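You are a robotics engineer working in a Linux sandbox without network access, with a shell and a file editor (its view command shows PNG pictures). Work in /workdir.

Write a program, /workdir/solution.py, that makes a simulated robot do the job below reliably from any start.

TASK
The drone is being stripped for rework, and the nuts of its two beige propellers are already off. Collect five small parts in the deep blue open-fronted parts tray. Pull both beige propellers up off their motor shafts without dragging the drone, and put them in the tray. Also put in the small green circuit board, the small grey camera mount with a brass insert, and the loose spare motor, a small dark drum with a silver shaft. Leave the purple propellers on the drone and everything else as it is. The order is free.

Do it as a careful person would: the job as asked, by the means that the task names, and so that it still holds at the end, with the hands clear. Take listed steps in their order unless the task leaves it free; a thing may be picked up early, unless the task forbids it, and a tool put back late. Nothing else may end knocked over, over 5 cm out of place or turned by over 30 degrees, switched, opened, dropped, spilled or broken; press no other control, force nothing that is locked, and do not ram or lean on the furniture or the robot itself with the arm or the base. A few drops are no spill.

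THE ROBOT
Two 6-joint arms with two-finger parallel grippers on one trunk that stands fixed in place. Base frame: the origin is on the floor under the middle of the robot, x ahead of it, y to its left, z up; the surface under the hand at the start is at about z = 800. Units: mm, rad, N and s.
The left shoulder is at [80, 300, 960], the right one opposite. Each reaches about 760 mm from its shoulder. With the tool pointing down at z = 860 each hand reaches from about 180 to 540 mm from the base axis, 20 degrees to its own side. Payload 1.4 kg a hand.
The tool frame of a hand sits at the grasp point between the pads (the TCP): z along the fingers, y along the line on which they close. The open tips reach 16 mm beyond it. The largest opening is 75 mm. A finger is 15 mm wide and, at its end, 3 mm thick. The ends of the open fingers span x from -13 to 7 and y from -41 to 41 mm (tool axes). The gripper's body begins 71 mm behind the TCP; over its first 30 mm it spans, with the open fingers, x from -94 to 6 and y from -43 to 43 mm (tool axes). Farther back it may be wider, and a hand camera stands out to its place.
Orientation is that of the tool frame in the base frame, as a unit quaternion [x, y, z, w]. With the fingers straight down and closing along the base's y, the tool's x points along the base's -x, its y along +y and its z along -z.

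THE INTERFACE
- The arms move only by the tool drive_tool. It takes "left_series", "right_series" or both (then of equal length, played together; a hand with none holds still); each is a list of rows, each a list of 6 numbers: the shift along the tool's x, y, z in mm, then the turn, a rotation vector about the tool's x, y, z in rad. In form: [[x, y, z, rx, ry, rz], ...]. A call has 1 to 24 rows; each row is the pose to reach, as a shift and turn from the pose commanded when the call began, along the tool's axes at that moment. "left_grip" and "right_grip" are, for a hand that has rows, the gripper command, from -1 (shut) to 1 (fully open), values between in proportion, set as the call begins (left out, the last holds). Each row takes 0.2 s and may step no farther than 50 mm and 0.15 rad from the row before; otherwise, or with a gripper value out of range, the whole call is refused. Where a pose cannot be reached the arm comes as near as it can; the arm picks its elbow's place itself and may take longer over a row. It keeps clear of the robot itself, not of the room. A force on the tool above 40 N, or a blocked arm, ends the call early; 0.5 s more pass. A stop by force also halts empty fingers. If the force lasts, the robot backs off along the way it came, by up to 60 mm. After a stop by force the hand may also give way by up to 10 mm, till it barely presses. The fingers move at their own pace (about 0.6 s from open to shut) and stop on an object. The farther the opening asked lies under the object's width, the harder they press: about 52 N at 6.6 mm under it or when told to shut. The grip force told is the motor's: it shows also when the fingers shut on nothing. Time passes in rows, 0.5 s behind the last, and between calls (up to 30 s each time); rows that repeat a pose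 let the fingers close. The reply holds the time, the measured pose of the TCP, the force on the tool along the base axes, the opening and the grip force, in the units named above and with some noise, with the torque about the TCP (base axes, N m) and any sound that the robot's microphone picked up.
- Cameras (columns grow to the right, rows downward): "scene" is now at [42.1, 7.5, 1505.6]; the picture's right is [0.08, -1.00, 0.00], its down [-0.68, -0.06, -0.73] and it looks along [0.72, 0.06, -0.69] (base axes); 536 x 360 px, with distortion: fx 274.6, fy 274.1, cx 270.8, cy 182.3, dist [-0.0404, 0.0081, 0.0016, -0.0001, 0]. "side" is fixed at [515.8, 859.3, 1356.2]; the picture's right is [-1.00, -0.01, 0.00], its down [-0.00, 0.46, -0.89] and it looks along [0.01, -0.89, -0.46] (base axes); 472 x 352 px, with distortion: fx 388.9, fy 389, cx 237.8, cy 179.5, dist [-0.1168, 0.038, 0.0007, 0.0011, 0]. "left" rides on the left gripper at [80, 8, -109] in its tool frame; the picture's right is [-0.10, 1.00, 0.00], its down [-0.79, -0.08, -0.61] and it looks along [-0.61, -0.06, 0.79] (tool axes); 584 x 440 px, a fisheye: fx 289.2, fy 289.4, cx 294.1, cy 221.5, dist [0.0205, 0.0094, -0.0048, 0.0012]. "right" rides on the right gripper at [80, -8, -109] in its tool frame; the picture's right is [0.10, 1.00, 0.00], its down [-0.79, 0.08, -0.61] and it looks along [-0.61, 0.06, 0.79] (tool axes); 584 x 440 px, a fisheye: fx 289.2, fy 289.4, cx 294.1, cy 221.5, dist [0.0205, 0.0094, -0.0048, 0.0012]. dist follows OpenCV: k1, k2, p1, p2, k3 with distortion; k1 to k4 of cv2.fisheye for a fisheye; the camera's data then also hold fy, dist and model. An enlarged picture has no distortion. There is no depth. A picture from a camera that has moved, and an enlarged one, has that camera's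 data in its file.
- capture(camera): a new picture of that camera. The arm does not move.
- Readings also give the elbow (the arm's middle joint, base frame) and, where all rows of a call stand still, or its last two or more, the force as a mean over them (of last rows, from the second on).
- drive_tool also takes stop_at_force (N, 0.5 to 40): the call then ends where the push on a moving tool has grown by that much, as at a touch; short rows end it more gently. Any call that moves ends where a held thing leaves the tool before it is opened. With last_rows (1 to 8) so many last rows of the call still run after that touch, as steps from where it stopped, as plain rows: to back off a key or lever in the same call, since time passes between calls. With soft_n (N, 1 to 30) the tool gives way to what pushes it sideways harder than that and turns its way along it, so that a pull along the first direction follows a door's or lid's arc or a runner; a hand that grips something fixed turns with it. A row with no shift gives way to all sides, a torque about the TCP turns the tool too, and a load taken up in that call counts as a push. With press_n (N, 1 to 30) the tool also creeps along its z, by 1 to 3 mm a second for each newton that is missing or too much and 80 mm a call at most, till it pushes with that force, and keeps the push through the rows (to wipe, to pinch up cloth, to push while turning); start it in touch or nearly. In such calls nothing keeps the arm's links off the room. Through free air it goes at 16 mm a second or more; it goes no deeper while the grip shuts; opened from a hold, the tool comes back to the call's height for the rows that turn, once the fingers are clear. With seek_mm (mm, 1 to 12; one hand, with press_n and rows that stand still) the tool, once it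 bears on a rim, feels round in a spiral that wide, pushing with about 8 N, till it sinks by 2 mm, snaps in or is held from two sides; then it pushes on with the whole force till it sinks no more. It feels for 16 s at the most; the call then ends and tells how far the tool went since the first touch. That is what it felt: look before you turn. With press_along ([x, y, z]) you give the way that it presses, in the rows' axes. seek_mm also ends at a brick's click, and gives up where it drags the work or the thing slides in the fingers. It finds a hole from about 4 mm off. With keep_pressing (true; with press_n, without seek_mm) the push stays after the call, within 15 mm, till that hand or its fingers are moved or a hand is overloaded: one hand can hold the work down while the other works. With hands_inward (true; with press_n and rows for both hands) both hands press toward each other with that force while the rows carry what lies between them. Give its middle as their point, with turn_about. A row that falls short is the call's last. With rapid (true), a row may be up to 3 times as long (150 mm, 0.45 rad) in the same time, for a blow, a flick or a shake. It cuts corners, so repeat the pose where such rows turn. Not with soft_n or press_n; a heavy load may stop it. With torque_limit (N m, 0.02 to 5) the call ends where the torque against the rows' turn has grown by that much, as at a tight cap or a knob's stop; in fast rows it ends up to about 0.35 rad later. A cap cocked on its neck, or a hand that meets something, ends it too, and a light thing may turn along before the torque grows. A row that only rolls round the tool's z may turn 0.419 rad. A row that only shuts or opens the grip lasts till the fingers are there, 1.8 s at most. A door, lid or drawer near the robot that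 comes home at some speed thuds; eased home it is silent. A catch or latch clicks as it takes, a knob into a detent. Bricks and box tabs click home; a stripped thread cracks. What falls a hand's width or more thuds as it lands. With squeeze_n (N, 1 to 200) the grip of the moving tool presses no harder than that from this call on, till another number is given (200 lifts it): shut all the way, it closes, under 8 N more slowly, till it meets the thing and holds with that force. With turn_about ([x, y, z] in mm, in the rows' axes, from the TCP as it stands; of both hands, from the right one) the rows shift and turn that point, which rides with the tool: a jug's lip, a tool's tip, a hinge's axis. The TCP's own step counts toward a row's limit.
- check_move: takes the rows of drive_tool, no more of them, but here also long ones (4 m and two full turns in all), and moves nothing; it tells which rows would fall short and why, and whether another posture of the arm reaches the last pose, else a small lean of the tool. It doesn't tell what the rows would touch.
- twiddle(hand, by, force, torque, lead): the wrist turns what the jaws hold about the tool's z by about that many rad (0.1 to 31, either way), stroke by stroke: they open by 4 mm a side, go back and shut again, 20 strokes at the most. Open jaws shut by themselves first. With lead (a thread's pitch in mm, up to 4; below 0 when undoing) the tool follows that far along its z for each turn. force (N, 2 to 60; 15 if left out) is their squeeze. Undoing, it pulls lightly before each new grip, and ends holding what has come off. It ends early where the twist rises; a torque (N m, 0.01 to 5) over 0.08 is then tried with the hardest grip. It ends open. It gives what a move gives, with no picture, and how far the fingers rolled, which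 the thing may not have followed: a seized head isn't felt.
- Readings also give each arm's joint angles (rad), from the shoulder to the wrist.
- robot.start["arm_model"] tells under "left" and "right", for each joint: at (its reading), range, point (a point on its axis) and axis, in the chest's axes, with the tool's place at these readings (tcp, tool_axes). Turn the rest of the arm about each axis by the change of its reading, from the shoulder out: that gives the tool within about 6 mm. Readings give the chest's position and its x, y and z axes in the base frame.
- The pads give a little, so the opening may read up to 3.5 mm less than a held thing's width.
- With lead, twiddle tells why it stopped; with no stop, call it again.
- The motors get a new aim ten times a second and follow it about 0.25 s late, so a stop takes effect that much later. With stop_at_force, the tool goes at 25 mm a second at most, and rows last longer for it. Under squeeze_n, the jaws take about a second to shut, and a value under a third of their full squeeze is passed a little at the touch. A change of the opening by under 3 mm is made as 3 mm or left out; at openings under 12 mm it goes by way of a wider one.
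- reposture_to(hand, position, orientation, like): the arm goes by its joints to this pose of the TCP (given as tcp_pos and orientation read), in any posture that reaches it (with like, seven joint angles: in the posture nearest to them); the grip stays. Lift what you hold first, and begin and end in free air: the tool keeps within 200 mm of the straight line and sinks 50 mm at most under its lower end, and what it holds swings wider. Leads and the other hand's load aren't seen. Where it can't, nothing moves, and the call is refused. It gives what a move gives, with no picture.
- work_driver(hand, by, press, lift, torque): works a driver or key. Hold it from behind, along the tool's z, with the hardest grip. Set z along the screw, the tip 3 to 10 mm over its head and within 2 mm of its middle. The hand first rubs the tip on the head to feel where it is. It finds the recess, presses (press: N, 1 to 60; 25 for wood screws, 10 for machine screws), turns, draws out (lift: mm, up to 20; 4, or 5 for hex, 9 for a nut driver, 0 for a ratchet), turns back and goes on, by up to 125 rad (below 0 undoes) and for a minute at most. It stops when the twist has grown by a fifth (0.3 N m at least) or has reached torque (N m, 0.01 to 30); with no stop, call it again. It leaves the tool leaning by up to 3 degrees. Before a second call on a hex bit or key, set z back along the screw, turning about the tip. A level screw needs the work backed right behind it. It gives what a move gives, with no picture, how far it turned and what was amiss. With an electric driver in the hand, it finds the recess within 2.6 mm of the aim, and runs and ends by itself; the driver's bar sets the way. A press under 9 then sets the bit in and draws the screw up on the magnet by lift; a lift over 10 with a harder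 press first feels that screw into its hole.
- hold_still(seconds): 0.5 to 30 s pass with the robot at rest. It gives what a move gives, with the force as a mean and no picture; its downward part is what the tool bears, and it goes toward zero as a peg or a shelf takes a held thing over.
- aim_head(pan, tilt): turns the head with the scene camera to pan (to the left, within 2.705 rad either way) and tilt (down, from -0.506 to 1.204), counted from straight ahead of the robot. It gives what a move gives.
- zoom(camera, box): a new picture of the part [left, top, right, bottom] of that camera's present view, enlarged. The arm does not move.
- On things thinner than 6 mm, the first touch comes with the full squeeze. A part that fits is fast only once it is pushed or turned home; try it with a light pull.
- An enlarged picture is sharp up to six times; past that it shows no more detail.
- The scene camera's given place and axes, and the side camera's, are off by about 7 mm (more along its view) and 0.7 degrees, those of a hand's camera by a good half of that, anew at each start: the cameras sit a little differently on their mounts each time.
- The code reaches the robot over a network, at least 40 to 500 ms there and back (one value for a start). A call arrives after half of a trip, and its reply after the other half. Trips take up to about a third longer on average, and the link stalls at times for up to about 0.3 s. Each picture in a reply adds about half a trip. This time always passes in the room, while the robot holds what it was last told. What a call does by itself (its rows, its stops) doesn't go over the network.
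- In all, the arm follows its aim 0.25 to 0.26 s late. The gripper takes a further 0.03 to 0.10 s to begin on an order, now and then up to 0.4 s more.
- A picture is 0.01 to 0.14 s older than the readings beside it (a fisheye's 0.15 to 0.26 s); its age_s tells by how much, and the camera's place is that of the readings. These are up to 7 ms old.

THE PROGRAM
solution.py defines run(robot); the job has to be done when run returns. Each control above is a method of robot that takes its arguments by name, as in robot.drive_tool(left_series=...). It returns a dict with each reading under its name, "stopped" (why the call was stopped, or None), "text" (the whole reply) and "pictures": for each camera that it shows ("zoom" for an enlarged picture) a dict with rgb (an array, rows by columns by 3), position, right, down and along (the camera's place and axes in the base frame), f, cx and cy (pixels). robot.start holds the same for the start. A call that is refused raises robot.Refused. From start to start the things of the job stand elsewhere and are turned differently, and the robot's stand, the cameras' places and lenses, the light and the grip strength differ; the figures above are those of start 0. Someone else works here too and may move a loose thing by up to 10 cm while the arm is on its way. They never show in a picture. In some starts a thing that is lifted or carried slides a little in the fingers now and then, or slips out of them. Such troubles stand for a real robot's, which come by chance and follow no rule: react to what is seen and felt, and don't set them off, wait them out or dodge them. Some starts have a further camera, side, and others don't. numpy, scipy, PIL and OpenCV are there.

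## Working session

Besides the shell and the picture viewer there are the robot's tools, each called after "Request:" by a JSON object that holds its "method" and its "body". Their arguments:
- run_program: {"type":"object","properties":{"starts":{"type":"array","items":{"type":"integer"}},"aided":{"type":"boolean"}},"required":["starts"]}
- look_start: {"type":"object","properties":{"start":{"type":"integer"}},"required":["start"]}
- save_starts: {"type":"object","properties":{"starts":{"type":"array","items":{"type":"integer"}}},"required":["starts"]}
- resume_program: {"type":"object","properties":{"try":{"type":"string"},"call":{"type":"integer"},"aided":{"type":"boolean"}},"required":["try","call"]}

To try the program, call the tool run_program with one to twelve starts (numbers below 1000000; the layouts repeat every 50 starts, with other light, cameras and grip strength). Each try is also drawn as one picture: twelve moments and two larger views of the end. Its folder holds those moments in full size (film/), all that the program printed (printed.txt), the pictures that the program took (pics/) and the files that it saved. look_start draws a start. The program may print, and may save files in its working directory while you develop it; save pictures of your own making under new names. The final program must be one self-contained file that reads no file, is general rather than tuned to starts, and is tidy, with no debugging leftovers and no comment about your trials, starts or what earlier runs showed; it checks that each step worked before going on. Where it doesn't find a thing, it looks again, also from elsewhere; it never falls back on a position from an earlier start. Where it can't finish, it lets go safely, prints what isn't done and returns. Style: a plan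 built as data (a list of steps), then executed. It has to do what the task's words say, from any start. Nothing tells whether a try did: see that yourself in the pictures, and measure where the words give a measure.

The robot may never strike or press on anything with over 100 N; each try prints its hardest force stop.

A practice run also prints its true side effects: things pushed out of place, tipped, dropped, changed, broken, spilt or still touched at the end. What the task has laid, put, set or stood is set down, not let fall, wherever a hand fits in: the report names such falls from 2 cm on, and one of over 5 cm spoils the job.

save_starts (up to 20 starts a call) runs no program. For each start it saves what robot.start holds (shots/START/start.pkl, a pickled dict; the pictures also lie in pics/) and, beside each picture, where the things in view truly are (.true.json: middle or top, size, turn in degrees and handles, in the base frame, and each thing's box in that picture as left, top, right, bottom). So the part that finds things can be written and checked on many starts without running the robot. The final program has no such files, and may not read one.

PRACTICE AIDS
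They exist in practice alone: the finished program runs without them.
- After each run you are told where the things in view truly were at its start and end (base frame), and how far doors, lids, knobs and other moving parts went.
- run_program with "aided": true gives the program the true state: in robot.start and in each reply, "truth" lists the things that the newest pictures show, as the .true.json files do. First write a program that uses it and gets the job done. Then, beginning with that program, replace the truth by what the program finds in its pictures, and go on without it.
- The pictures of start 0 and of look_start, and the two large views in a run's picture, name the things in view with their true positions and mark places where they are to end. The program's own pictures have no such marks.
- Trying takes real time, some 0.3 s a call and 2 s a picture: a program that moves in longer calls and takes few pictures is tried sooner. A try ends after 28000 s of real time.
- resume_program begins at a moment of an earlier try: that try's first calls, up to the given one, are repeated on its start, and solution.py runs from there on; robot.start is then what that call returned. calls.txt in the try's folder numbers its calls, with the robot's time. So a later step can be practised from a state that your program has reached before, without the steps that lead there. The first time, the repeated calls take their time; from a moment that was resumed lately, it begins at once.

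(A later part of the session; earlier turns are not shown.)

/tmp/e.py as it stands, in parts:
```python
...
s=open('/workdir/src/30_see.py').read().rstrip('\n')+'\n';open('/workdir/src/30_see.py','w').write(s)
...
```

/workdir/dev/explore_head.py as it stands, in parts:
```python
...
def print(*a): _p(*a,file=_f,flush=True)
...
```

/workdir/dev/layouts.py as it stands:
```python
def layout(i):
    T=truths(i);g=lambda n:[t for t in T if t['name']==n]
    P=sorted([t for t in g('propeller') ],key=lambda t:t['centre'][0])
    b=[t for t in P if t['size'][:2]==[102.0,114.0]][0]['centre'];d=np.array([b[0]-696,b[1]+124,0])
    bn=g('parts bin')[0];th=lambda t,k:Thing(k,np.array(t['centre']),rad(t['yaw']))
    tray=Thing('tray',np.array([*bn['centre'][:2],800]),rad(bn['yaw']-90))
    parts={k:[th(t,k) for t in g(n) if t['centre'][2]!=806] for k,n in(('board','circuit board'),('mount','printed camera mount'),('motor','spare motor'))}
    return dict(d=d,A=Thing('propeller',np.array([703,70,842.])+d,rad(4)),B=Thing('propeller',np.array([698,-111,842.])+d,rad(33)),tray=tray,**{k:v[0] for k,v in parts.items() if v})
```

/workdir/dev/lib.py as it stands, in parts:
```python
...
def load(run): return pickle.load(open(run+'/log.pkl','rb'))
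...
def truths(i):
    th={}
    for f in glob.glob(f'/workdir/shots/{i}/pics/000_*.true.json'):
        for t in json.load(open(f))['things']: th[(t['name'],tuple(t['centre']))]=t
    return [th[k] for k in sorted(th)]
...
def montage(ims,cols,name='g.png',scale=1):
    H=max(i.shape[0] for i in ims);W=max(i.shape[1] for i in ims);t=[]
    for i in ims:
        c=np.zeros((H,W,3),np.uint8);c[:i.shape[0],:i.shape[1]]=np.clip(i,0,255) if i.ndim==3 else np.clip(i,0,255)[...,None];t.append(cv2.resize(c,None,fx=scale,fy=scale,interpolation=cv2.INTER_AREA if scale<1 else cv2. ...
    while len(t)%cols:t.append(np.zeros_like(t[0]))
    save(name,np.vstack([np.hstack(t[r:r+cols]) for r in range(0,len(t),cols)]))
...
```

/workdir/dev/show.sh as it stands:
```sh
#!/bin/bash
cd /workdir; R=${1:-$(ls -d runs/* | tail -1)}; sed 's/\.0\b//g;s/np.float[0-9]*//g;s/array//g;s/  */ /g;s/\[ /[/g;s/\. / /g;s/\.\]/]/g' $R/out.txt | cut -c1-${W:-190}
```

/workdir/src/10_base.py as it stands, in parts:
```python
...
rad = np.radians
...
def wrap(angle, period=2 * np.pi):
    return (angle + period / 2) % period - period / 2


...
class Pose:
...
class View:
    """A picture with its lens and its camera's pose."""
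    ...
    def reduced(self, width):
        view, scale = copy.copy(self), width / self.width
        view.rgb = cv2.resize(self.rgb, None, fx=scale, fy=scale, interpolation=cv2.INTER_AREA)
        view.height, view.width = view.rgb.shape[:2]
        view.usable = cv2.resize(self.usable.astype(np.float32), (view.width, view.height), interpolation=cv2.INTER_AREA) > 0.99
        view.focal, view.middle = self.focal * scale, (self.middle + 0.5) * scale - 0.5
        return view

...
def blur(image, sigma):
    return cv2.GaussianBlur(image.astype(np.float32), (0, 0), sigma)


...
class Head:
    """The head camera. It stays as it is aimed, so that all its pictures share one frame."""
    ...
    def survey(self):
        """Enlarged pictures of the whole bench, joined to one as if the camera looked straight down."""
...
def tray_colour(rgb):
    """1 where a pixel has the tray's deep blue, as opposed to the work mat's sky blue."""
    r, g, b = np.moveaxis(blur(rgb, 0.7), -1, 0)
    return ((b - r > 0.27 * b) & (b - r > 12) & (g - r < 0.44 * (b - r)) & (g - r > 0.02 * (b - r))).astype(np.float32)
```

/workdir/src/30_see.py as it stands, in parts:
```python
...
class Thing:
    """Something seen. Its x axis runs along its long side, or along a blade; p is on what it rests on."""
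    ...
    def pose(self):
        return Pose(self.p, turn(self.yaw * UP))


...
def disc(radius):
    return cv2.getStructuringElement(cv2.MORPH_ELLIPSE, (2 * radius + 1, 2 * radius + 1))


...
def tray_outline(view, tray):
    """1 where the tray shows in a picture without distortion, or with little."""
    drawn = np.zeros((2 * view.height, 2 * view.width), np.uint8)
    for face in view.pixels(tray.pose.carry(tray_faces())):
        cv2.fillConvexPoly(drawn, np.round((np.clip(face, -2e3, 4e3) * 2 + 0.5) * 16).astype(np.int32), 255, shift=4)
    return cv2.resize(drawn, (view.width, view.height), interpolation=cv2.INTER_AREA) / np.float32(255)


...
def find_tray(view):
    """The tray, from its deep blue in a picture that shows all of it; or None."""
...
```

```bash
cd /workdir; dev/show.sh runs/027_start57 | grep -v glide | sed -n '1,12p'; dev/show.sh runs/027_start57 | grep -n "survey\|TROUBLE" | cut -c1-150 | head -20; cat > dev/t43.py <<'E'
exec(open('/workdir/dev/lib.py').read())
st,log=load('/workdir/runs/027_start57')
print([(i,n) for i,(n,k,o) in enumerate(log[:30])])
ims=[]
for a in (17,252):
    class R:
        def __init__(s,i): s.i=i
        def aim_head(s,**k): pass
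        def capture(s,**k): return log[a-8][2]
        def zoom(s,**k): s.i+=1; return log[s.i][2]
    h=Head(R(a-8),0,0); v=h.survey()
    t=find_tray(v); print(t)
    w=v.reduced(450)
    ims+= [w.rgb, tray_colour(w.rgb)*255]
montage(ims,2)
E
python3 dev/t43.py
```

```text
[0] STEP find the tray and the drone 0
[3] camera [81.7 12.7 -107.4]
[6] camera [82.3 -8.2 -113.4]
[18] seat 2 [0 0 -1.6 0.3 -0.2 0 ]
[18] TROUBLE the tray is not to be seen
[18] STEP find the tray and the drone 10.5
[19] camera [81.6 12.7 -107.5]
[20] camera [82.2 -8.2 -113.3]
[32] seat 2 [0 0 1.4 0.3 -0.1 0 ]
[32] survey [446.2 267.2 800 ] 194 0.86 ('mount', ([528.2, -72.7, 800 ]), 111, 1.79) ('motor', ([557.5, 100 , 800 ]), 0, 1.71) ('board', ([388.5, 133 , 800 ]), 173, 0.64) ('propeller', ([695
[32] STEP put the spare motor in the tray 10.5
[32] grip motor left lean 21 28 58 25
5:[18] TROUBLE the tray is not to be seen
10:[32] survey [446.2 267.2 800 ] 194 0.86 ('mount', ([528.2, -72.7, 800 ]), 111, 1.79) ('motor', ([557.5, 100 , 800 ]), 0, 1.71) ('board', ([388.5, 1
41:[53] TROUBLE the mount is not where it was
42:[64] survey [446.5 267.1 800 ] 195 0.86 ('mount', ([528.1, -72.6, 800 ]), 111, 1.8) ('board', ([388.4, 133 , 800 ]), 173, 0.62) ('propeller', ([695
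90:[111] survey [446.4 266.5 800 ] 194 0.86 ('propeller', ([695.8, 59.1, 838.5]), 4, 0.56) ('propeller', ([690.3, -122 , 838.5]), 33, 0.7)
129:[146] TROUBLE the left arm cannot go that way
140:[177] survey [446.6 267.6 800 ] 194 0.86 ('propeller', ([455.4, 38.5, 800 ]), 64, 0.83) ('propeller', ([695.9, 59.9, 838.5]), 117, 0.55)
164:[204] survey [446.5 267.1 800 ] 195 0.86 ('propeller', ([695.9, 59.9, 838.5]), 117, 0.55)
211:[253] TROUBLE the tray is not to be seen
[(0, 'drive_tool'), (1, 'drive_tool'), (2, 'capture'), (3, 'drive_tool'), (4, 'drive_tool'), (5, 'capture'), (6, 'aim_head'), (7, 'capture'), (8, 'capture'), (9, 'zoom'), (10, 'zoom'), (11, 'zoom'), (12, 'zoom'), (13, 'zoom'), (14, 'zoom'), (15, 'zoom'), (16, 'zoom'), (17, 'capture'), (18, 'capture'), (19, 'capture'), (20, 'aim_head'), (21, 'capture'), (22, 'capture'), (23, 'zoom'), (24, 'zoom'), (25, 'zoom'), (26, 'zoom'), (27, 'zoom'), (28, 'zoom'), (29, 'zoom')]Traceback (most recent call last):
  File "/workdir/dev/t43.py", line 11, in <module>
    h=Head(R(a-8),0,0); v=h.survey()
  File "allsrc", line 215, in __init__
  File "allsrc", line 226, in capture
KeyError: 'scene'
```

```bash
cd /workdir; sed -i 's/for a in (17,252)/for a in (16,252)/' dev/t43.py; sed -i 's/^print(\[(i,n).*/print([(i,n) for i,(n,k,o) in enumerate(log)][240:256])/' dev/t43.py; python3 dev/t43.py
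```

```text
[(240, 'drive_tool'), (241, 'drive_tool'), (242, 'drive_tool'), (243, 'drive_tool'), (244, 'capture'), (245, 'zoom'), (246, 'zoom'), (247, 'zoom'), (248, 'zoom'), (249, 'zoom'), (250, 'zoom'), (251, 'zoom'), (252, 'zoom'), (253, 'capture'), (254, 'zoom'), (255, 'zoom')]
None
None
```

View /workdir/view/g.png

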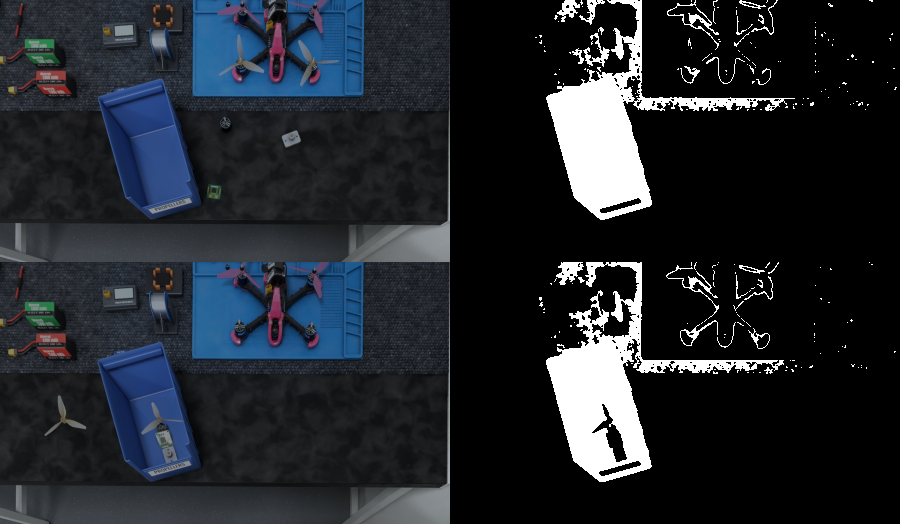

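```bash
cd /workdir; ls shots | tr '\n' ' '; cat > dev/t44.py <<'E'
exec(open('/workdir/dev/lib.py').read())
import os
def surveys(run):
    st,log=load(run)
    for a in range(len(log)-8):
        if log[a][0]=='capture' and all(log[a+k][0]=='zoom' for k in range(1,9)):
            class R:
                def __init__(s,i): s.i=i
                def aim_head(s,**k): pass
                def capture(s,**k): return log[a][2]
                def zoom(s,**k): s.i+=1; return log[s.i][2]
            h=Head(R(a),0,0); yield h,h.survey()
if __name__=='__main__':
  out={}
  for run in sorted(glob.glob('/workdir/runs/02[3-7]*')):
    if not os.path.exists(run+'/log.pkl'): continue
    s=int(run.split('start')[1])
    if s in out: continue
    try: h,v=next(surveys(run))
    except StopIteration: continue
    out[s]=(v.__dict__|{'pose':(v.pose.p,v.pose.R)},h.wide.__dict__|{'pose':(h.wide.pose.p,h.wide.pose.R)})
  pickle.dump(out,open('/workdir/dev/surveys.pkl','wb'));print(sorted(out))
E
python3 dev/t44.py
```

```text
0 1 10 11 12 13 14 15 16 17 18 19 2 20 21 22 23 24 25 26 27 28 3 4 5 6 7 8 9 [0, 1, 2, 3, 4, 5, 6, 7, 11, 12, 13, 16, 19, 21, 50, 51, 52, 53, 54, 55, 56, 57, 66, 69, 75, 76]
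```

```bash
cd /workdir; cat > dev/t45.py <<'E'
exec(open('/workdir/dev/lib.py').read())
S=pickle.load(open('/workdir/dev/surveys.pkl','rb'))
def V(d):
    v=View.__new__(View);v.__dict__=dict(d);v.pose=Pose(*d['pose']);return v
if __name__=='__main__':
  for s,(a,w) in sorted(S.items()):
    v=V(a).reduced(450)
    tr=[t for t in truths(s%50) if 'tray' in t['name'] or 'bin' in t['name']][0]
    t=find_tray(v)
    if not t: print(s,'none'); t=Thing('tray',np.array([446.2,267.2,800]),rad(194))
    o=tray_outline(v,t)>0.9
    o=cv2.erode(o.astype(np.uint8),disc(3))>0
    r,g,b=np.moveaxis(blur(v.rgb,.7),-1,0)
    sat=(b-r)/(b+1);hue=(g-r)/np.maximum(b-r,1)
    felt=np.zeros_like(o);felt[:90,340:450]=1; felt&=(hue<.44)
    felt=np.zeros_like(o);felt[:90]=1; felt&=(hue<.44)&~(cv2.dilate(o.astype(np.uint8),disc(8))>0)
    print(s,round(t.score,2),'tray sat',np.percentile(sat[o],[7,25,50,90]).round(2)*100,'hue',np.percentile(hue[o],[5,50,95]).round(2)*100,'b',np.percentile(b[o],[2,50]),'felt sat',np.percentile(sat[felt],[50,80,95]).round(2)*100)
E
python3 dev/t45.py
```

```text
0 0.97 tray sat [60. 63. 65. 69.] hue [28. 32. 34.] b [ 97.8 180.7] felt sat [16. 20. 27.]
1 0.97 tray sat [56. 58. 61. 66.] hue [28. 32. 34.] b [ 87.8 163.1] felt sat [ 9. 12. 17.]
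2 0.96 tray sat [48. 61. 63. 66.] hue [28. 33. 34.] b [ 84.6 154.8] felt sat [10. 13. 16.]
3 0.98 tray sat [58. 62. 64. 70.] hue [28. 32. 34.] b [ 84.5 143.8] felt sat [12. 15. 19.]
4 0.94 tray sat [55. 57. 59. 69.] hue [28. 31. 33.] b [102.7 187.1] felt sat [ 9. 13. 18.]
5 0.95 tray sat [52. 55. 57. 65.] hue [28. 33. 35.] b [ 83.9 167.4] felt sat [2. 6. 9.]
6 0.95 tray sat [59. 62. 65. 71.] hue [29. 31. 33.] b [ 91.5 151.7] felt sat [14. 17. 22.]
7 0.97 tray sat [54. 60. 63. 72.] hue [29. 33. 35.] b [ 89.4 168.7] felt sat [13. 17. 26.]
11 0.95 tray sat [56. 58. 61. 70.] hue [28. 32. 34.] b [ 87.9 140.2] felt sat [10. 14. 17.]
12 0.96 tray sat [59. 63. 65. 69.] hue [28. 32. 33.] b [ 96.  174.6] felt sat [15. 18. 21.]
13 0.94 tray sat [46. 56. 60. 67.] hue [24. 30. 32.] b [ 63.1 140.3] felt sat [ 4.  6. 10.]
16 0.99 tray sat [59. 62. 64. 68.] hue [29. 32. 33.] b [ 84.3 154.9] felt sat [11. 15. 20.]
19 0.98 tray sat [61. 63. 65. 68.] hue [29. 32. 33.] b [ 81.3 150.3] felt sat [13. 16. 20.]
21 0.98 tray sat [57. 61. 65. 69.] hue [30. 32. 34.] b [ 74.5 110.5] felt sat [ 9. 15. 28.]
50 0.96 tray sat [58. 62. 64. 68.] hue [27. 31. 33.] b [ 81.5 147.9] felt sat [14. 20. 32.]
51 0.98 tray sat [55. 57. 59. 65.] hue [28. 31. 34.] b [ 90.4 171.9] felt sat [ 6. 10. 15.]
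52 0.98 tray sat [57. 61. 63. 67.] hue [28. 33. 34.] b [ 85.8 152.4] felt sat [11. 14. 18.]
53 0.97 tray sat [58. 62. 64. 70.] hue [28. 32. 34.] b [ 90.7 151. ] felt sat [12. 15. 20.]
54 0.95 tray sat [53. 55. 58. 71.] hue [26. 31. 35.] b [ 93.3 159.1] felt sat [10. 17. 23.]
55 0.92 tray sat [56. 59. 61. 69.] hue [28. 32. 34.] b [ 85.4 170.2] felt sat [12. 15. 18.]
56 0.98 tray sat [57. 59. 63. 69.] hue [30. 32. 34.] b [ 85.7 141.5] felt sat [ 9. 12. 15.]
57 none
57 0.0 tray sat [56. 63. 67. 76.] hue [28. 32. 34.] b [ 67.5 128.9] felt sat [22. 26. 35.]
66 0.96 tray sat [58. 61. 63. 67.] hue [29. 31. 33.] b [ 93.7 164.3] felt sat [10. 13. 19.]
69 0.95 tray sat [59. 62. 64. 68.] hue [31. 35. 37.] b [ 70.5 132.7] felt sat [-4. 13. 30.]
75 0.97 tray sat [50. 58. 62. 70.] hue [26. 31. 33.] b [ 75.4 148.8] felt sat [ 9. 12. 15.]
76 0.98 tray sat [61. 65. 67. 70.] hue [31. 33. 36.] b [104.4 190.7] felt sat [20. 24. 36.]
```

```bash
cd /workdir; cat > dev/t46.py <<'E'
exec(open('/workdir/dev/t45.py').read().split("if __name__")[0])
for th in (0.27,0.36,0.42):
  def tray_colour(rgb):
    r, g, b = np.moveaxis(blur(rgb, 0.7), -1, 0)
    return ((b - r > th * b) & (b - r > 12) & (g - r < 0.44 * (b - r)) & (g - r > 0.02 * (b - r))).astype(np.float32)
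  res=[]
  for s,(a,w) in sorted(S.items()):
    t=find_tray(V(a))
    res.append((t.score,*t.p[:2],np.degrees(t.yaw)) if t else (0,0,0,0))
  res=np.array(res)
  if th==.27: base=res
  print(th,(res[:,0]*100).round());print('   d',(res-base)[:,1].round(1),'\n    ',(res-base)[:,2].round(1),'\n    ',wrap((res-base)[:,3],360).round(1))
E
python3 dev/t46.py
```

```text
0.27 [97. 97. 96. 98. 94. 95. 95. 97. 95. 96. 94. 99. 98. 98. 96. 98. 98. 97. 95. 92. 98.  0. 96. 95. 97. 98.]
   d [0. 0. 0. 0. 0. 0. 0. 0. 0. 0. 0. 0. 0. 0. 0. 0. 0. 0. 0. 0. 0. 0. 0. 0. 0. 0.] 
     [0. 0. 0. 0. 0. 0. 0. 0. 0. 0. 0. 0. 0. 0. 0. 0. 0. 0. 0. 0. 0. 0. 0. 0. 0. 0.] 
     [0. 0. 0. 0. 0. 0. 0. 0. 0. 0. 0. 0. 0. 0. 0. 0. 0. 0. 0. 0. 0. 0. 0. 0. 0. 0.]
0.36 [98. 98. 97. 98. 95. 95. 96. 97. 96. 97. 93. 98. 98. 97. 97. 97. 98. 98. 96. 93. 95. 97. 97. 95. 97. 99.]
   d [ -1.   -0.1  -0.2  -0.7  -1.2   0.2   0.2  -0.    0.3  -0.6  -2.1  -0.7  -0.   -0.   -1.2  -0.7  -0.6  -0.3   0.1  -0.2  -0.2 442.7   0.7  -1.7  -0.1   0.1] 
     [  0.3  -0.1  -0.2  -0.4  -0.1  -0.8  -0.7  -0.6  -0.8  -1.   -1.7   0.3  -0.2  -0.7  -0.1  -0.6  -0.5  -0.8  -1.    0.1  -0.1 260.9  -1.3  -1.5   0.5  -0.4] 
     [  -0.4   -0.1   -0.1   -0.3   -0.1    0.1    0.6    0.5    0.    -0.1    0.5   -0.3   -0.1    0.1   -0.6   -0.2   -0.1   -0.2    0.6   -0.6   -0.  -165.2    0.3    0.6    0.4   -0.1]
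0.42 [98. 98. 97. 98. 95. 95. 94. 96. 96. 98. 93. 98. 98. 97. 98. 97. 98. 99. 96. 94. 94. 97. 98. 94. 97. 98.]
   d [ -1.2  -0.   -0.6  -0.6   1.8  -1.2   1.8  -0.1   0.3  -1.2  -3.7  -0.7  -0.4  -0.1  -2.3  -0.9  -0.6  -0.6  -1.4  -0.2  -0.4 442.1  -0.5  -2.1   0.1  -0.4] 
     [  0.7   0.3   0.1  -0.4   0.8  -1.1  -1.2  -0.2  -1.4  -1.2  -2.2  -0.6   0.3  -1.   -0.4  -0.7  -0.2  -0.6  -1.9  -0.2  -0.8 260.9  -1.   -2.4   0.5  -0.4] 
     [  -0.9   -0.2   -0.4   -0.3    0.3   -0.4    1.2    0.5    0.1    0.     0.8   -0.3   -0.     0.2   -1.1   -0.2   -0.6   -0.6    0.4   -0.6    0.3 -165.1    0.3    0.2    0.5   -0.3]
```

```bash
cd /workdir; sed -i 's/b - r > 0.27 \* b/b - r > 0.38 * b/' src/30_see.py; W=330 dev/show.sh runs/027_start57 | sed -n '92,132p'; W=330 dev/show.sh runs/027_start52 | grep -B8 -A2 "cannot go" | head -30
```

```text
[113] fix left [0.8 -0.8 -2.6 -0.1 0.4 -1.1] 132
[114] glide left 5 False [-0.7 -1 0 ] [0.9 5.5 -4.3 -7.9 -8.4 4.9] [-1.5 0.5 -5 2.8 -2.2 -1.6]
[115] fix left [0.4 0.6 0.2 0.1 -0.1 0.1] 75
[116] glide left 4 False [-1 -0.6 -1.8] [1.5 -1.2 -0.4 -6.2 -1.4 5.5] [-1.2 2.2 -6.2 0.5 -4.8 -0.1]
[117] glide left 1 False [0.1 0.7 1.3] [-0.8 0.9 3.6 -5 2.9 5.8] [-0.7 1.8 -6.4 -1.4 -5.2 1.5]
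[118] glide left 6 True [-0 0.6 -0.8] [-0.4 -1.7 -2.8 8.4 3.8 0.9] [-1 2.1 -5.3 -2.9 -4.3 3.3]
[118] at [0 0.6 -0.8 -0.1 -0.3 0.2] T[716, 68, 842, -90, 0] T[768, -22, 853, 117, 0]
[119] shut 0.8 [-0.2 0.4 -0.1 -0.2 -0.3 0.4] T[716, 68, 842, -90, 0] T[769, -22, 853, 117, 0]
[120] holding [-6.4, 3.5, 4.8] T[768, -22, 853, 117, 0]
[120] blade right [-2.7 -41.8 6.9] pitch 22 x [-0.2 1 0 ] gap 26
[122] fix right [-6.4 -16.3 -13.5 0.3 2.4 -0.1] 140
[123] glide right 5 False [-0.8 -0.7 -1.1] [0.4 0.2 -6 6.3 -2.3 5 ] [0 0 0 0 0 0]
[124] fix right [2.3 -0.6 2 0.1 0 0.1] 52
[125] glide right 4 False [-0.3 -0.3 -1.3] [0.2 -0.4 0.6 -5.4 -0.5 1.7] [0.1 0.1 -1.8 1.9 -0.7 1.5]
[126] glide right 6 True [0.2 -0.4 -0.3] [0.6 -0.5 1.6 -2.4 -0.3 2.1] [0.2 -0 -1.6 0.3 -0.9 2 ]
[126] at [0.2 -0.4 -0.3 -0.1 0.1 -0 ] T[696, -124, 842, -90, 0] T[769, -22, 853, 116, 0]
[127] shut 0.8 [1.3 -1 2.2 -0.7 -0.9 0.2] T[697, -125, 842, -90, 0] T[769, -22, 853, 117, 0]
[128] lift [0.6 -0.2 0.7 -0 0.5 0.1] 0.8 T[697, -125, 842, -90, 0] T[769, -22, 853, 117, 0]
[129] lift [0.6 -0 0.9 -0 1.5 -0 ] 0.8 T[697, -125, 842, -90, 0] T[769, -22, 853, 117, 0]
[130] lift [0.6 0 1.1 -0.1 3 0 ] 0.8 T[697, -125, 842, -91, 0] T[769, -22, 853, 117, 0]
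[131] lift [-0.4 0.1 1.3 -0.2 4.2 -0.7] 0.8 T[696, -124, 842, -91, 0] T[769, -22, 853, 116, 0]
[132] lift [-2.4 0.3 1.4 -0.5 5.8 -0.6] 0.8 T[694, -124, 842, -91, 0] T[767, -23, 853, 116, 0]
[133] lift [-2.4 0.1 2 -0.7 7.7 -0.7] 1.2 T[693, -124, 842, -91, 0] T[767, -22, 853, 116, 0]
[134] lift [-3 -0.6 3.1 -0.9 8.9 -0.7] 1.2 T[692, -123, 843, -91, 0] T[767, -22, 853, 115, 0]
[135] TEXT heard: pop
[135] lift [-3.5 -0.5 4 -1.3 10.7 -0.7] 0.8 T[691, -123, 844, -91, 9] T[766, -23, 853, 115, 0]
[136] lift [-2.9 -0.3 10.8 -1.1 8.2 -0.4] 0.8 T[692, -123, 851, -91, 8] T[766, -23, 853, 115, 0]
[137] lift [-2 -1.1 12.4 -1 6.6 -0.2] 0.8 T[692, -123, 853, -91, 7] T[766, -23, 853, 115, 0]
[138] lift [-2.1 0.6 14.7 -0.9 5.1 0.1] 0.8 T[693, -123, 855, -91, 5] T[767, -23, 853, 115, 0]
[139] lift [2.2 1.9 26.4 -0 1.8 0.2] 0.8 T[697, -122, 867, -91, 2] T[767, -23, 853, 115, 0]
[140] lift [2.3 1.1 31.4 0.1 1 0.1] 0.8 T[697, -122, 872, -91, 1] T[767, -23, 853, 115, 0]
[141] glide right 2 False [0.3 -0.3 -0.2] [0.2 -3.3 -3.8 16 -1.1 2.7] [0.2 -0 -1.6 0.3 -0.9 2 ]
[142] glide left 1 True [-0.4 -1.1 2.1] [2.1 0.9 7 -9.6 2.9 3.4] [-1 2.1 -5.3 -2.9 -4.3 3.3]
[142] eased [-0.4 -0.7 1.2 0.8 -1.1 1.1] T[717, 69, 842, -91, 0] T[767, -23, 853, 115, 0]
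[144] TEXT left hand out of reach, approached as far as the arm can: row 3 (row 3: the arm would meet the other arm; short by 3 mm and 0 rad)
[145] TEXT left hand out of reach, approached as far as the arm can: row 1 (row 1: the arm would meet the other arm; short by 14 mm and 0.017 rad)
[146] TEXT left hand out of reach, approached as far as the arm can: row 1 (row 1: the arm would meet the other arm; short by 18 mm and 0.017 rad)
[146] TROUBLE the left arm cannot go that way
[159] STEP put the first propeller in the tray 255.2
[159] set down at [480.1 3.5 821.7] pitch 35 tilt 13
[161] fix right [2.7 -1.7 -3.7 -0.7 1.3 -0.3] 308
[111] lift [-2.5 -0 16 -1.3 4.7 0.1] 0.8 T[643, -124, 856, -90, 5] T[717, -24, 853, 115, 0]
[112] lift [3.7 2.3 31.6 0.1 0.8 0.2] 0.8 T[650, -122, 872, -90, 1] T[717, -24, 853, 115, 0]
[113] glide right 3 False [-0.1 0.6 -0.9] [-1.5 -1.7 0.2 0.3 -2.1 -1.1] [1.3 -0.3 -0.9 2.6 4 0.9]
[114] glide left 1 True [-0.9 -0.6 1.6] [2.3 3.9 -4.7 3.2 4.8 -3.1] [-0.7 -5.8 0.8 -2.8 -0.2 0.5]
[114] eased [-0.9 -1.8 1.6 1 -1.4 0.8] T[667, 68, 842, -90, 0] T[717, -24, 853, 115, 0]
[116] TEXT left hand out of reach, approached as far as the arm can: row 5 (row 5: the arm would meet the other arm; short by 5 mm and 0 rad)
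[117] TEXT left hand out of reach, approached as far as the arm can: row 1 (row 1: the arm would meet the other arm; short by 16 mm and 0 rad)
[118] TEXT left hand out of reach, approached as far as the arm can: row 1 (row 1: the arm would meet the other arm; short by 21 mm and 0 rad)
[118] TROUBLE the left arm cannot go that way
[131] survey [401.5 293 800 ] 90 0.98 ('propeller', ([649.9, 72.3, 838.5]), 3, 0.63)
[131] STEP put the first propeller in the tray 230.2
```

```bash
cd /workdir; W=200 dev/show.sh runs/027_start53 | grep -B12 -A22 "something keeps" | head -60
```

```text
[110] blade right [-2.1 -43.2 6.9] pitch 22 x [0.1 -1 -0 ] gap 28
[112] fix right [-1.9 -1.1 -3.1 -0.1 0.1 0.1] 90
[113] glide right 5 False [-4.4 -2.1 -4.1] [0.8 13.9 -37.5 15.6 2.6 -10 ] [0 0 0 0 0 0]
[114] fix right [0.5 -0.2 1.1 -0 -0.1 0.1] 28
[115] glide right 3 False [-4.9 -2.3 -8.7] [0.9 5.9 -30.4 2.3 3.3 -5.4] [0.2 4.2 -11.2 4.7 0.8 -3 ]
[116] glide right 2 False [-4.4 -2.1 -8.8] [0.3 2.2 -26.6 5.1 0.7 -1.8] [0.2 4.2 -11.2 4.7 0.8 -3 ]
[117] glide right 2 False [-4.2 -2.4 -8.3] [1.2 3.4 -28.1 7 2.4 -1.7] [0.2 4.2 -11.2 4.7 0.8 -3 ]
[118] glide left 1 True [-0.9 -0.4 1.8] [2.4 3.1 -2.1 0.2 8.2 -1.6] [-0.1 2.5 -7.2 4.2 -2.6 0.4]
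[118] eased [-1.3 -1.3 0.8 0.6 -1.1 1.4] T[767, 118, 842, -91, 0] T[819, 28, 853, 116, 0]
[120] glide left 7 True [0.1 -1.3 -0.2] [1.9 -3.8 8.3 -6.9 1.3 1.8] [-0.1 2.5 -7.2 4.2 -2.6 0.4]
[121] glide left 7 False [0.5 1.6 -0.8] [-2.6 -2.1 1.1 0.4 0.2 0.6] [-0.1 2.5 -7.2 4.2 -2.6 0.4]
[121] released T[767, 118, 842, -91, 0] T[819, 28, 853, 116, 0]
[121] TROUBLE something keeps the right hand from the blade
[134] survey [488.4 423.6 800 ] 263 0.97 ('propeller', ([750.5, 125 , 838.5]), 3, 0.59) ('propeller', ([747.2, -55.7, 838.5]), 33, 0.79)
[134] STEP pull the right beige propeller off 263.7
[143] survey [488.8 424.3 800 ] 263 0.97 ('propeller', ([750.5, 125 , 838.5]), 3, 0.59) ('propeller', ([747.2, -55.7, 838.5]), 33, 0.79)
[143] blade left [-27.7 34.8 6.7] pitch 21 x [-0.3 0.9 -0.1] gap 29
[145] fix left [-0.8 -0.2 0.3 -0.2 -0.3 -0.1] 132
[146] glide left 5 False [0.2 -0.6 0.8] [0.3 0.6 5.7 -10.7 -2.7 -1.7] [-0.9 1.8 -6.9 4.3 -2.5 0.5]
[147] fix left [0.1 0.8 1.2 -0 -0.2 0.1] 76
[148] glide left 4 False [-1 -0.4 -2.9] [1.2 -4.3 4.2 -12.2 0.2 0.3] [-0.8 2 -5.2 1.1 -3.3 0 ]
[149] glide left 1 False [-0.9 1 -2.4] [-0.8 -0.1 -8.8 6.4 0.1 -1.4] [-0.4 0.7 -3.9 -2.6 -3.3 0.1]
[150] glide left 1 False [-0.9 0.2 -2.1] [0.3 -0.5 -6.2 3.4 -0 -1.9] [-0.7 0.7 -6.5 -0.6 -3.3 -0.3]
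[151] glide left 6 True [0.1 -1.1 1.7] [2.3 -2.4 9.1 -3.6 6.1 4.8] [-0.6 0.5 -8.4 0.4 -3.3 -0.8]
[151] at [0.1 -1.1 1.7 -0.2 -0.3 0.3] T[767, 118, 842, -91, 0] T[819, 28, 853, 116, 0]
[152] shut 0.8 [0.2 -1.2 1.5 -0.6 -0.3 0.4] T[767, 118, 842, -92, 0] T[819, 28, 853, 116, 0]
[153] holding [-12.6, 3.1, 6.1] T[819, 28, 853, 116, 0]
[153] blade right [-2.2 -41.2 6.9] pitch 22 x [-0.1 1 0 ] gap 31
[155] fix right [-1.4 -2.8 -0 -0.7 -0.2 -0.4] 114
[156] glide right 5 False [-5.6 -3.1 -10 ] [1.5 5.7 -31.5 0.8 -2.7 -0.5] [0.2 4.2 -11.2 4.7 0.8 -3 ]
[157] fix right [1.4 -0.7 0.7 -0 -0.2 -0 ] 38
[158] glide right 3 False [-3.9 -2.1 -9.2] [1.5 -0.7 -15.8 -7.6 0.7 0.6] [0.2 4.2 -11.2 4.7 0.8 -3 ]
[159] glide right 2 False [-2.5 -0.9 -5.4] [-0.5 -0.8 -12.8 2.8 -3 -2.3] [0.2 4.2 -11.2 4.7 0.8 -3 ]
[160] glide right 2 False [-2.4 -1.1 -5.3] [-0.1 -0.7 -12.5 2.5 -2.6 -2.1] [0.1 3.9 -15.1 5.5 -0.1 -3.7]
[161] glide left 1 True [-0.3 -0.7 2.2] [2.1 3.7 -5.8 9.9 5.5 -5.8] [-0.6 0.5 -8.4 0.4 -3.3 -0.8]
[161] eased [0.2 -2.4 2.2 0.5 -1.6 0.9] T[767, 117, 842, -93, 0] T[819, 28, 853, 116, 0]
[163] glide left 7 True [-1 -0.7 0.3] [2.2 2.9 -5.8 4.4 3.6 4.9] [-0.6 0.5 -8.4 0.4 -3.3 -0.8]
[164] glide left 7 False [-0.4 1.2 -0.3] [-1.4 3.4 -7.8 5.1 0.2 1.8] [-0.6 0.5 -8.4 0.4 -3.3 -0.8]
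[164] released T[767, 117, 842, -94, 0] T[819, 28, 853, 116, 0]
[164] TROUBLE something keeps the right hand from the blade
[177] survey [488.4 423.3 800 ] 263 0.98 ('propeller', ([751.1, 125.1, 838.5]), 1, 0.61) ('propeller', ([747.6, -55.6, 838.5]), 33, 0.78)
[177] STEP pull the right beige propeller off 341.8
[186] survey [489 425.4 800 ] 263 0.97 ('propeller', ([751.1, 125.1, 838.5]), 1, 0.61) ('propeller', ([747.6, -55.6, 838.5]), 33, 0.78)
[186] blade left [-26.3 35.9 6.7] pitch 21 x [-0.3 1 -0.1] gap 29
[188] fix left [-1.1 -0.1 -0.3 0 -0.3 0.1] 129
[189] glide left 5 False [0.3 -1 0.9] [0.6 1.9 -1.2 3.9 -3.1 6.3] [-1 1.5 -10.7 1.9 -3.2 -0.3]
[190] fix left [0.6 0.1 0.7 0.1 -0.1 -0.1] 68
[191] glide left 4 False [1.2 -1.5 3.7] [0.7 3.5 4.7 -0.4 -3.2 2.7] [-0.8 2.1 -11.1 3.1 -4.2 1.6]
[192] glide left 1 False [0.2 0.2 1.1] [-0.1 0.6 3.2 -4.3 1.6 -0.3] [-0.6 3.2 -9.7 2.9 -5.1 2.4]
[193] glide left 6 True [-1.3 -0.1 -0.9] [2 1.8 -10.7 11.9 7.1 2.7] [-0.7 3.4 -8.7 1.6 -4.6 2.3]
[193] at [-1.3 -0.1 -0.9 -0 -0.3 0.3] T[767, 117, 842, -94, 0] T[819, 28, 853, 116, 0]
[194] shut 0.6 [0.4 0.3 1.3 -0.3 -0.8 0.2] T[767, 117, 842, -94, 0] T[819, 28, 853, 116, 0]
[195] holding [-9.8, 2.1, 4.9] T[819, 28, 853, 116, 0]
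[195] blade right [-1.7 -44.4 6.7] pitch 21 x [0.3 -1 -0.1] gap 29
[197] fix right [-1.5 1.9 -1.8 0.8 0.6 0.1] 140
[198] glide right 5 False [-2.5 -1.5 -1.9] [1.7 7.6 -19.2 7.9 3.4 -5.1] [0 3.7 -18.8 6.3 -0.9 -4.3]
[199] fix right [0.8 1.2 1.2 0.1 -0.2 0.2] 30
[200] glide right 4 False [-3.3 -0.7 -6.7] [0.3 0.4 -13.4 -4.4 3.7 -3.2] [0.6 6 -20 8.7 0.1 -5.8]
[201] glide right 2 False [-2.5 -1.3 -4.7] [1.2 2.2 -10.9 -6.2 2.5 0.4] [0.6 6.1 -20 7.4 1.2 -6.8]
[202] glide right 1 False [-2.3 -1 -3.4] [-1.8 1 -11.8 4 -8.8 0.5] [1 6.8 -20 5.5 1.9 -6.6]
```

```bash
cd /workdir; W=150 dev/show.sh runs/027_start56 | grep -v "glide\|fix" | awk '/STEP pull the left/{f=1} f' | head -90
```

```text
[148] STEP pull the left beige propeller off 274.1
[158] survey [437.1 212.2 800 ] 163 0.98 ('propeller', ([706.7, 17.8, 838.5]), 118, 0.64)
[165] pressed -0.5 [3.7 0.3 -1.9 0.7 -1.2 0.2] [-0.5 0.9 -0 ] [0.6 0.3 -0.7]
[165] holding [-2.2, -0.8, 5.1] T[771, -75, 853, 117, 0]
[165] blade left [-20.1 28.1 6.3] pitch 16 x [0.4 -0.9 -0 ] gap 14
[172] at [0.7 0.4 0.6 -0.1 -0.2 0.4] T[717, 13, 842, -97, 0] T[771, -75, 853, 117, 0]
[173] shut 1.8 [1.5 -0 0.2 -0.5 -0.1 -0.3] T[718, 13, 843, -97, 0] T[772, -75, 853, 117, 0]
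[174] lift [0 -0 -0.3 -0.9 0.3 0.3] 1.6 T[718, 13, 842, -97, 0] T[771, -75, 853, 117, 0]
[175] lift [-0.1 -0.2 -0 -1.4 1.3 0.3] 1.4 T[718, 13, 842, -97, 0] T[771, -75, 853, 117, 0]
[176] lift [-0.3 -0.3 0.6 -1.9 2.6 0.1] 1.3 T[718, 13, 842, -97, 0] T[771, -74, 853, 117, 0]
[177] lift [-1.1 -0.1 0.9 -2.4 3.7 0.4] 1.3 T[717, 13, 842, -97, 0] T[771, -74, 853, 118, 0]
[178] lift [-1.1 -0.1 0.7 -2.4 3.7 0.4] 1.3 T[717, 13, 842, -97, 0] T[771, -74, 853, 118, 0]
[179] lift [-1.2 -0.2 0.7 -2.4 3.7 0.4] 1.3 T[717, 13, 842, -97, 0] T[771, -74, 853, 118, 0]
[180] lift [-1.2 -0.2 0.7 -2.4 3.6 0.3] 1.3 T[717, 13, 842, -97, 0] T[771, -74, 853, 118, 0]
[181] lift [-1.2 -0.2 0.7 -2.4 3.6 0.3] 1.3 T[717, 13, 842, -97, 0] T[771, -74, 853, 118, 0]
[182] lift [-1.2 -0.2 0.7 -2.5 3.8 0.3] 1.3 T[717, 13, 842, -97, 0] T[771, -74, 853, 118, 0]
[183] lift [-1.2 -0.2 0.8 -2.5 3.8 0.3] 1.3 T[717, 13, 842, -97, 0] T[771, -74, 853, 118, 0]
[184] lift [-1.4 -0.2 1.3 -2.4 3.9 0.3] 1.3 T[716, 13, 842, -97, 0] T[771, -74, 853, 118, 0]
[185] lift [-1.7 -0.7 2.6 -2.4 4.3 0.1] 1.1 T[716, 13, 843, -98, 0] T[771, -74, 854, 118, 0]
[186] lift [-1.5 0 3.8 -2.2 4.6 0.1] 1.1 T[716, 13, 844, -98, 1] T[771, -74, 854, 118, 1]
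[187] lift [-1.4 0 6 -2.3 4.9 -0 ] 1.1 T[716, 12, 846, -98, 1] T[770, -74, 855, 118, 1]
[188] lift [-1.5 -0.5 7.5 -2.1 5.2 -0.1] 1.1 T[715, 12, 847, -98, 2] T[770, -75, 856, 118, 2]
[189] eased [0.3 -2.2 4 -2.1 4.9 -0.8] T[717, 13, 846, -98, 1] T[771, -75, 855, 118, 1]
[192] released T[717, 13, 842, -97, 0] T[771, -74, 853, 118, 0]
[194] released T[771, -74, 853, 118, 0]
[194] TROUBLE the left propeller does not come off
[207] survey [437.5 211.9 800 ] 164 0.98 ('propeller', ([706.4, 18.5, 838.5]), 117, 0.64)
[207] STEP pull the left beige propeller off 351.9
[216] survey [437.2 212.3 800 ] 164 0.98 ('propeller', ([706.4, 18.6, 838.5]), 117, 0.65)
[223] pressed 0.7 [4.6 0 -0.2 0.1 -1.4 -0.1] [-0.5 0.9 -0 ] [0.6 0.3 -0.7]
[223] holding [0.8, 0.4, 3.6] T[771, -74, 853, 118, 0]
[223] blade left [-20 28.1 6.3] pitch 16 x [0.4 -0.9 -0 ] gap 13
[230] at [-0.3 0.1 1.3 -0.2 -0.7 0.3] T[717, 14, 842, -97, 0] T[771, -74, 853, 118, 0]
[231] shut 1.8 [-0.2 0 -1.4 -0.3 -0.1 0.2] T[718, 14, 842, -97, 0] T[772, -73, 853, 117, 0]
[232] lift [0.6 0.3 1.2 -0.8 0.3 0.1] 1.6 T[718, 14, 842, -97, 0] T[772, -73, 853, 117, 0]
[233] lift [0.2 -0.4 0.9 -1.3 1.6 0.3] 1.6 T[718, 14, 842, -97, 0] T[772, -73, 853, 117, 0]
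[234] lift [0.1 -1 1.4 -1.8 2.7 0.1] 1.4 T[718, 14, 842, -97, 0] T[772, -73, 853, 117, 0]
[235] lift [-0.5 -0.5 1.7 -2.2 3.7 0 ] 1.3 T[717, 14, 842, -97, 0] T[771, -73, 853, 118, 0]
[236] lift [-0.6 -0.5 1.7 -2.2 3.8 -0.1] 1.3 T[717, 14, 842, -97, 0] T[771, -73, 853, 118, 0]
[237] lift [-0.6 -0.5 1.7 -2.2 3.8 -0.1] 1.3 T[717, 14, 842, -97, 0] T[771, -73, 853, 118, 0]
[238] lift [-0.6 -0.5 1.7 -2.2 3.8 -0.1] 1.3 T[717, 14, 842, -97, 0] T[771, -73, 853, 118, 0]
[239] lift [-0.7 -0.5 1.6 -2.2 3.9 -0.1] 1.3 T[717, 14, 842, -97, 0] T[771, -73, 853, 118, 0]
[240] lift [-0.7 -0.5 1.6 -2.2 3.9 -0.1] 1.3 T[717, 14, 842, -97, 0] T[771, -73, 853, 118, 0]
[241] lift [-0.7 -0.5 1.6 -2.2 3.9 -0.1] 1.3 T[717, 14, 842, -97, 0] T[771, -73, 853, 118, 0]
[242] lift [-0.9 -0.4 2.2 -2.2 4.2 -0.1] 1.3 T[716, 14, 842, -98, 0] T[771, -73, 853, 118, 0]
[243] lift [-1 0.6 2.5 -2.4 4.7 -0.2] 1.1 T[716, 14, 842, -98, 0] T[771, -73, 853, 118, 0]
[244] lift [-1.9 -0.4 4.5 -2.4 5.1 -0.4] 1.1 T[715, 14, 844, -98, 1] T[770, -73, 854, 118, 1]
[245] lift [-1.6 -0.1 6.3 -2.2 5.2 -0.4] 1.1 T[715, 13, 845, -98, 1] T[770, -73, 855, 118, 1]
[246] lift [-1.9 -0.6 8.3 -2.2 5.5 -0.5] 1.1 T[715, 13, 847, -98, 2] T[770, -73, 856, 118, 1]
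[247] eased [-1.6 -2.5 2.8 -1.9 5 -0.9] T[717, 13, 845, -98, 1] T[771, -73, 855, 118, 1]
[250] released T[716, 14, 842, -97, 0] T[771, -73, 853, 118, 0]
[252] released T[771, -73, 853, 118, 0]
[252] TROUBLE the left propeller does not come off
[265] survey [437.4 212.1 800 ] 163 0.98 ('propeller', ([705.8, 19.4, 838.5]), 117, 0.65)
[265] STEP pull the left beige propeller off 435.7
[274] survey [437.5 212.3 800 ] 164 0.98 ('propeller', ([705.8, 19.4, 838.5]), 117, 0.65)
[281] pressed -0.4 [5.2 0.6 -0.7 0.2 -1.8 0 ] [-0.5 0.9 -0 ] [0.6 0.3 -0.7]
[281] holding [6.6, -0.7, 3.8] T[771, -72, 853, 118, 0]
[281] blade left [-20 28.9 6.9] pitch 22 x [0.3 -1 0 ] gap 7
[287] at [-0.7 -0.9 0.6 -0.1 -0.4 0.1] T[717, 14, 842, -97, 0] T[772, -72, 853, 118, 0]
[288] shut 1.1 [-0.5 -0.6 -0.2 -1.1 -0.2 0.6] T[717, 14, 843, -98, 0] T[772, -73, 853, 118, 0]
[289] lift [0.5 0.1 -0.5 -0.5 0.7 -0.1] 1.1 T[718, 15, 842, -98, 0] T[772, -72, 853, 118, 0]
[290] lift [1 0.5 -0.7 -0.9 1.7 0.1] 1.1 T[718, 15, 842, -98, 0] T[772, -72, 853, 118, 0]
[291] lift [1.2 0.4 0.5 -1.4 2.4 0.5] 1.1 T[718, 15, 842, -98, 0] T[772, -72, 853, 118, 0]
[292] lift [1.2 -0 2.5 -1.6 3.3 0 ] 1.1 T[718, 14, 844, -99, 1] T[772, -72, 854, 118, 1]
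[293] lift [0.8 -0.4 4.6 -1.9 4.8 0 ] 1.3 T[717, 14, 845, -99, 1] T[772, -73, 855, 118, 1]
[294] lift [0.5 -0.7 5.9 -2 5.6 -0.2] 1.4 T[716, 13, 846, -99, 1] T[772, -73, 856, 118, 1]
[295] lift [0.4 -0.7 5.9 -1.9 5.7 -0.2] 1.4 T[716, 13, 846, -99, 1] T[772, -73, 856, 118, 1]
[296] lift [0.4 -0.6 5.9 -1.9 5.7 -0.2] 1.4 T[716, 13, 846, -99, 1] T[771, -73, 856, 118, 1]
[297] lift [0.4 -0.6 6 -1.9 5.7 -0.2] 1.4 T[716, 13, 846, -99, 1] T[771, -73, 856, 118, 1]
[298] lift [0.4 -0.6 6 -1.9 5.7 -0.2] 1.4 T[716, 13, 846, -99, 1] T[771, -73, 856, 118, 1]
[299] TEXT heard: pop
[299] lift [-2 0.4 9.8 -1.2 6.7 -0.4] 1.1 T[713, 14, 848, -100, 6] T[770, -72, 853, 119, 0]
[300] lift [-1.5 0.7 15.6 -0.1 5.6 -0.8] 1.1 T[713, 14, 854, -100, 5] T[770, -72, 853, 119, 0]
[301] lift [-2.2 -1.1 16 -0.1 4.6 -0.8] 1.1 T[714, 14, 855, -100, 4] T[770, -72, 853, 119, 0]
[302] lift [-0.6 1.1 21.9 -0 3 -0.3] 1.1 T[716, 16, 862, -100, 2] T[770, -72, 853, 119, 0]
[303] lift [0.4 1.8 26.7 0.4 1.7 -0.2] 1.1 T[717, 17, 867, -99, 2] T[770, -72, 853, 119, 0]
[304] lift [1 1.2 29.1 0.4 1.2 -0.2] 1.1 T[718, 17, 870, -99, 2] T[770, -72, 853, 119, 0]
[307] released T[770, -72, 853, 119, 0]
[307] STEP put the second propeller in the tray 498.5
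[308] set down at [498.4 543.8 821.8] pitch 35 tilt 13
[313] laid [0.5 0.6 -0.2 0.3 -0.1 -0.2] 1.1 T[500, 503, 810, -146, 12]
[315] back T[500, 504, 804, -147, 0]
[326] survey [437.2 212.1 800 ] 164 0.98 ('propeller', ([495.6, 517.1, 800 ]), 68, 0.99)
[326] grip propeller left lean 35 13 75 40
[328] seen propeller (([-0.4, -0.3, 0 ]), 0, 1.01)
[330] seen propeller (([0.6, 0.5, 0 ]), 0, 1.01)
[332] down [-0.6 0.4 0.2] T[500, 504, 804, -147, 0]
[333] shut 12.8 [-2.4 0.6 1.2] T[501, 504, 804, -147, 0]
[334] up 12.8 T[499, 501, 891, -147, 1]
```

```bash
cd /workdir; cat dev/t32.py; cat dev/edit.py; for r in runs/027* runs/026*; do echo -n "$r: "; awk '/shut/{n=0} /\] lift/{n++; l=$0} /heard: pop/{getline; split($0,a,"[][]"); printf "%d (%s)  ", n+1, a[4]}' $r/out.txt | sed 's/  */ /g'; echo; done
```

```text
exec(open('/workdir/dev/lib.py').read());exec(open('/workdir/dev/layouts.py').read())
dbg=lambda *a:None
def mkjob(i):
    L=layout(i);job=Job(FakeRobot(i));job.tray=L['tray'];job.drone=drone_at(L['A'].p,L['B'].p)
    for t in (L['A'],L['B']): t.p[2]=838.5
    job.drone=drone_at(L['A'].p,L['B'].p)
    job.mounted={'left':L['A'],'right':L['B']};job.loose=[]
    job.left.reply=job.right.reply=r=dict(job.left.reply)
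    for a in job.arms:
        P=a.links(PARKED[a.side])[0];r[a.side+'_tcp_pos']=P.p;r[a.side+'_orientation']=Rotation.from_matrix(P.R).as_quat();a.commanded=P
    return job,L
def desc(job,arm,pose):
    pr=job.mounted.get(arm.side);room=job.room(arm,pr,False);rd=arm.as_read(pose)
    q=arm.joints(rd);sl=min(arm.slack(arm.as_read(pose.shifted(h*UP))) for h in(0,30,60))
    return f"{'B%4d'%np.degrees(np.arctan2(*(pose.p-pr.p)[1::-1])) if pr else 'P'} hd {np.degrees(np.arctan2(*pose.R[1::-1,2])):4.0f} pit {np.degrees(np.arcsin(-pose.R[2,2])):2.0f} gap {room.clearance(arm,rd,20 if pr else 0):3.0f} sl {sl:.2f}"
if __name__=='__main__':
  for i in range(29):
    job,L=mkjob(i);out=[f"{i:2d} d{L['d'][:2].astype(int)} T{(L['tray'].p-L['A'].p)[:2].astype(int)} {np.degrees(L['tray'].yaw)%360:3.0f}"]
    try:
        P=drone_poses(job);out+=[desc(job,a,P[a]) for a in job.arms]
    except Trouble as t: out.append(str(t))
    for side in('left','right'):
        m=job.mounted.pop(side)
        try: P=drone_poses(job);a=getattr(job,side);out.append(desc(job,a,P[a]))
        except Trouble as t: out.append(str(t))
        job.mounted[side]=m
    print(' | '.join(out),flush=True)
def edit(p, pairs):
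    p='/workdir/'+p
    s=open(p).read()
    for a,b in pairs:
        if isinstance(a,tuple):
            i=s.index(a[0]);j=s.index(a[1],i) if a[1] else len(s);s=s[:i]+b+s[j:]
        else:
            assert s.count(a)==1,(p,a,s.count(a));s=s.replace(a,b)
    open(p,'w').write(s)
runs/027_start50: 1 ( 1.2 0.3 1. 0.1 -0.7 0.1) 3 ( 0.3 0.1 8.6 -0.8 3. 0.1) 
runs/027_start51: 7 (-1.4 1.7 8.6 -0.8 8. 0.8) 3 ( 0.7 0.1 7.6 -0.3 3. -0.1) 
runs/027_start52: 8 (-3.3 -0.8 7. -2.2 10.2 -0.4) 5 ( 0.2 0.4 3.9 -2.2 4.8 0.4) 
runs/027_start53: 9 (-4.3 1.4 9.4 -3.3 11.3 0.7) 5 ( 0.3 -0.6 7.4 -0.4 5.2 -0.2) 
runs/027_start54: 5 (-1. 0.8 6. -0.4 5.9 0.2) 8 (-2.4 0.7 10.8 0.2 9.3 -0.5) 
runs/027_start55: 7 (-2.3 0.5 8. -1.1 8.6 1.2) 6 ( 0.8 0.5 10.6 -0.4 6. -0.1) 
runs/027_start56: 6 ( 0.4 1.1 5.5 -0.4 6.9 1. ) 11 (-2. 0.4 9.8 -1.2 6.7 -0.4) 
runs/027_start57: 8 (-3.5 -0.5 4. -1.3 10.7 -0.7) 4 (-0.5 0.4 2.3 -1.2 4. -0.1) 7 ( 0.2 1.1 13.1 -0.1 1.7 -0.3) 
runs/027_start66: 6 (-1.6 0. 9.6 -0.7 7.1 0.3) 3 ( 1.1 -0.3 2.9 -0.5 2.6 -0.2) 
runs/027_start69: 5 (-0.2 0.9 8.7 -1.2 5.1 0.6) 5 ( 0.5 0.4 8.3 -0.1 4.7 0.2) 
runs/027_start75: 8 (-2.8 2.7 10.3 -1.7 9.1 1.5) 5 ( 0.4 0.2 7.1 -0.6 4.9 -0.1) 
runs/027_start76: 6 (-1.7 1. 7.6 -1.7 7. 1.7) 5 (-0.3 1.2 4.7 -1.3 3.9 -0.4) 
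runs/026_start0: 6 (-0.6 0.2 7.9 -1.7 6.4 -0.2) 
runs/026_start1: 8 (-2.3 2.8 10.4 -0.8 9.4 1.2) 
runs/026_start11: 7 (-0.5 0.3 7.1 -1.3 7.8 0.7) 
runs/026_start13: 1 ( 1.1 1.3 1.3 0.1 -0.5 0.3) 
runs/026_start19: 6 (-1.4 1.3 9.9 -0.5 6.9 0.9) 
runs/026_start2: 7 (-1.1 1.2 11. -4.3 2.8 -0.3) 
runs/026_start21: 5 ( 0.1 -0.9 3.3 -1.9 5.2 -0.2) 
runs/026_start3: 4 ( 0.7 0.5 3.8 -1.2 2.6 -0.3) 
runs/026_start4: 1 ( 0. -0.9 1.6 -0.8 -0.2 -0. ) 
runs/026_start5: 4 ( 0.8 -0.4 6.1 0.1 3.9 -0.2) 
runs/026_start6: 6 ( 0.5 -0.8 2.6 -5.6 -12. 0.1) 
runs/026_start7: 7 (-2.5 1.6 8.1 -1.3 7.7 1. ) 
```

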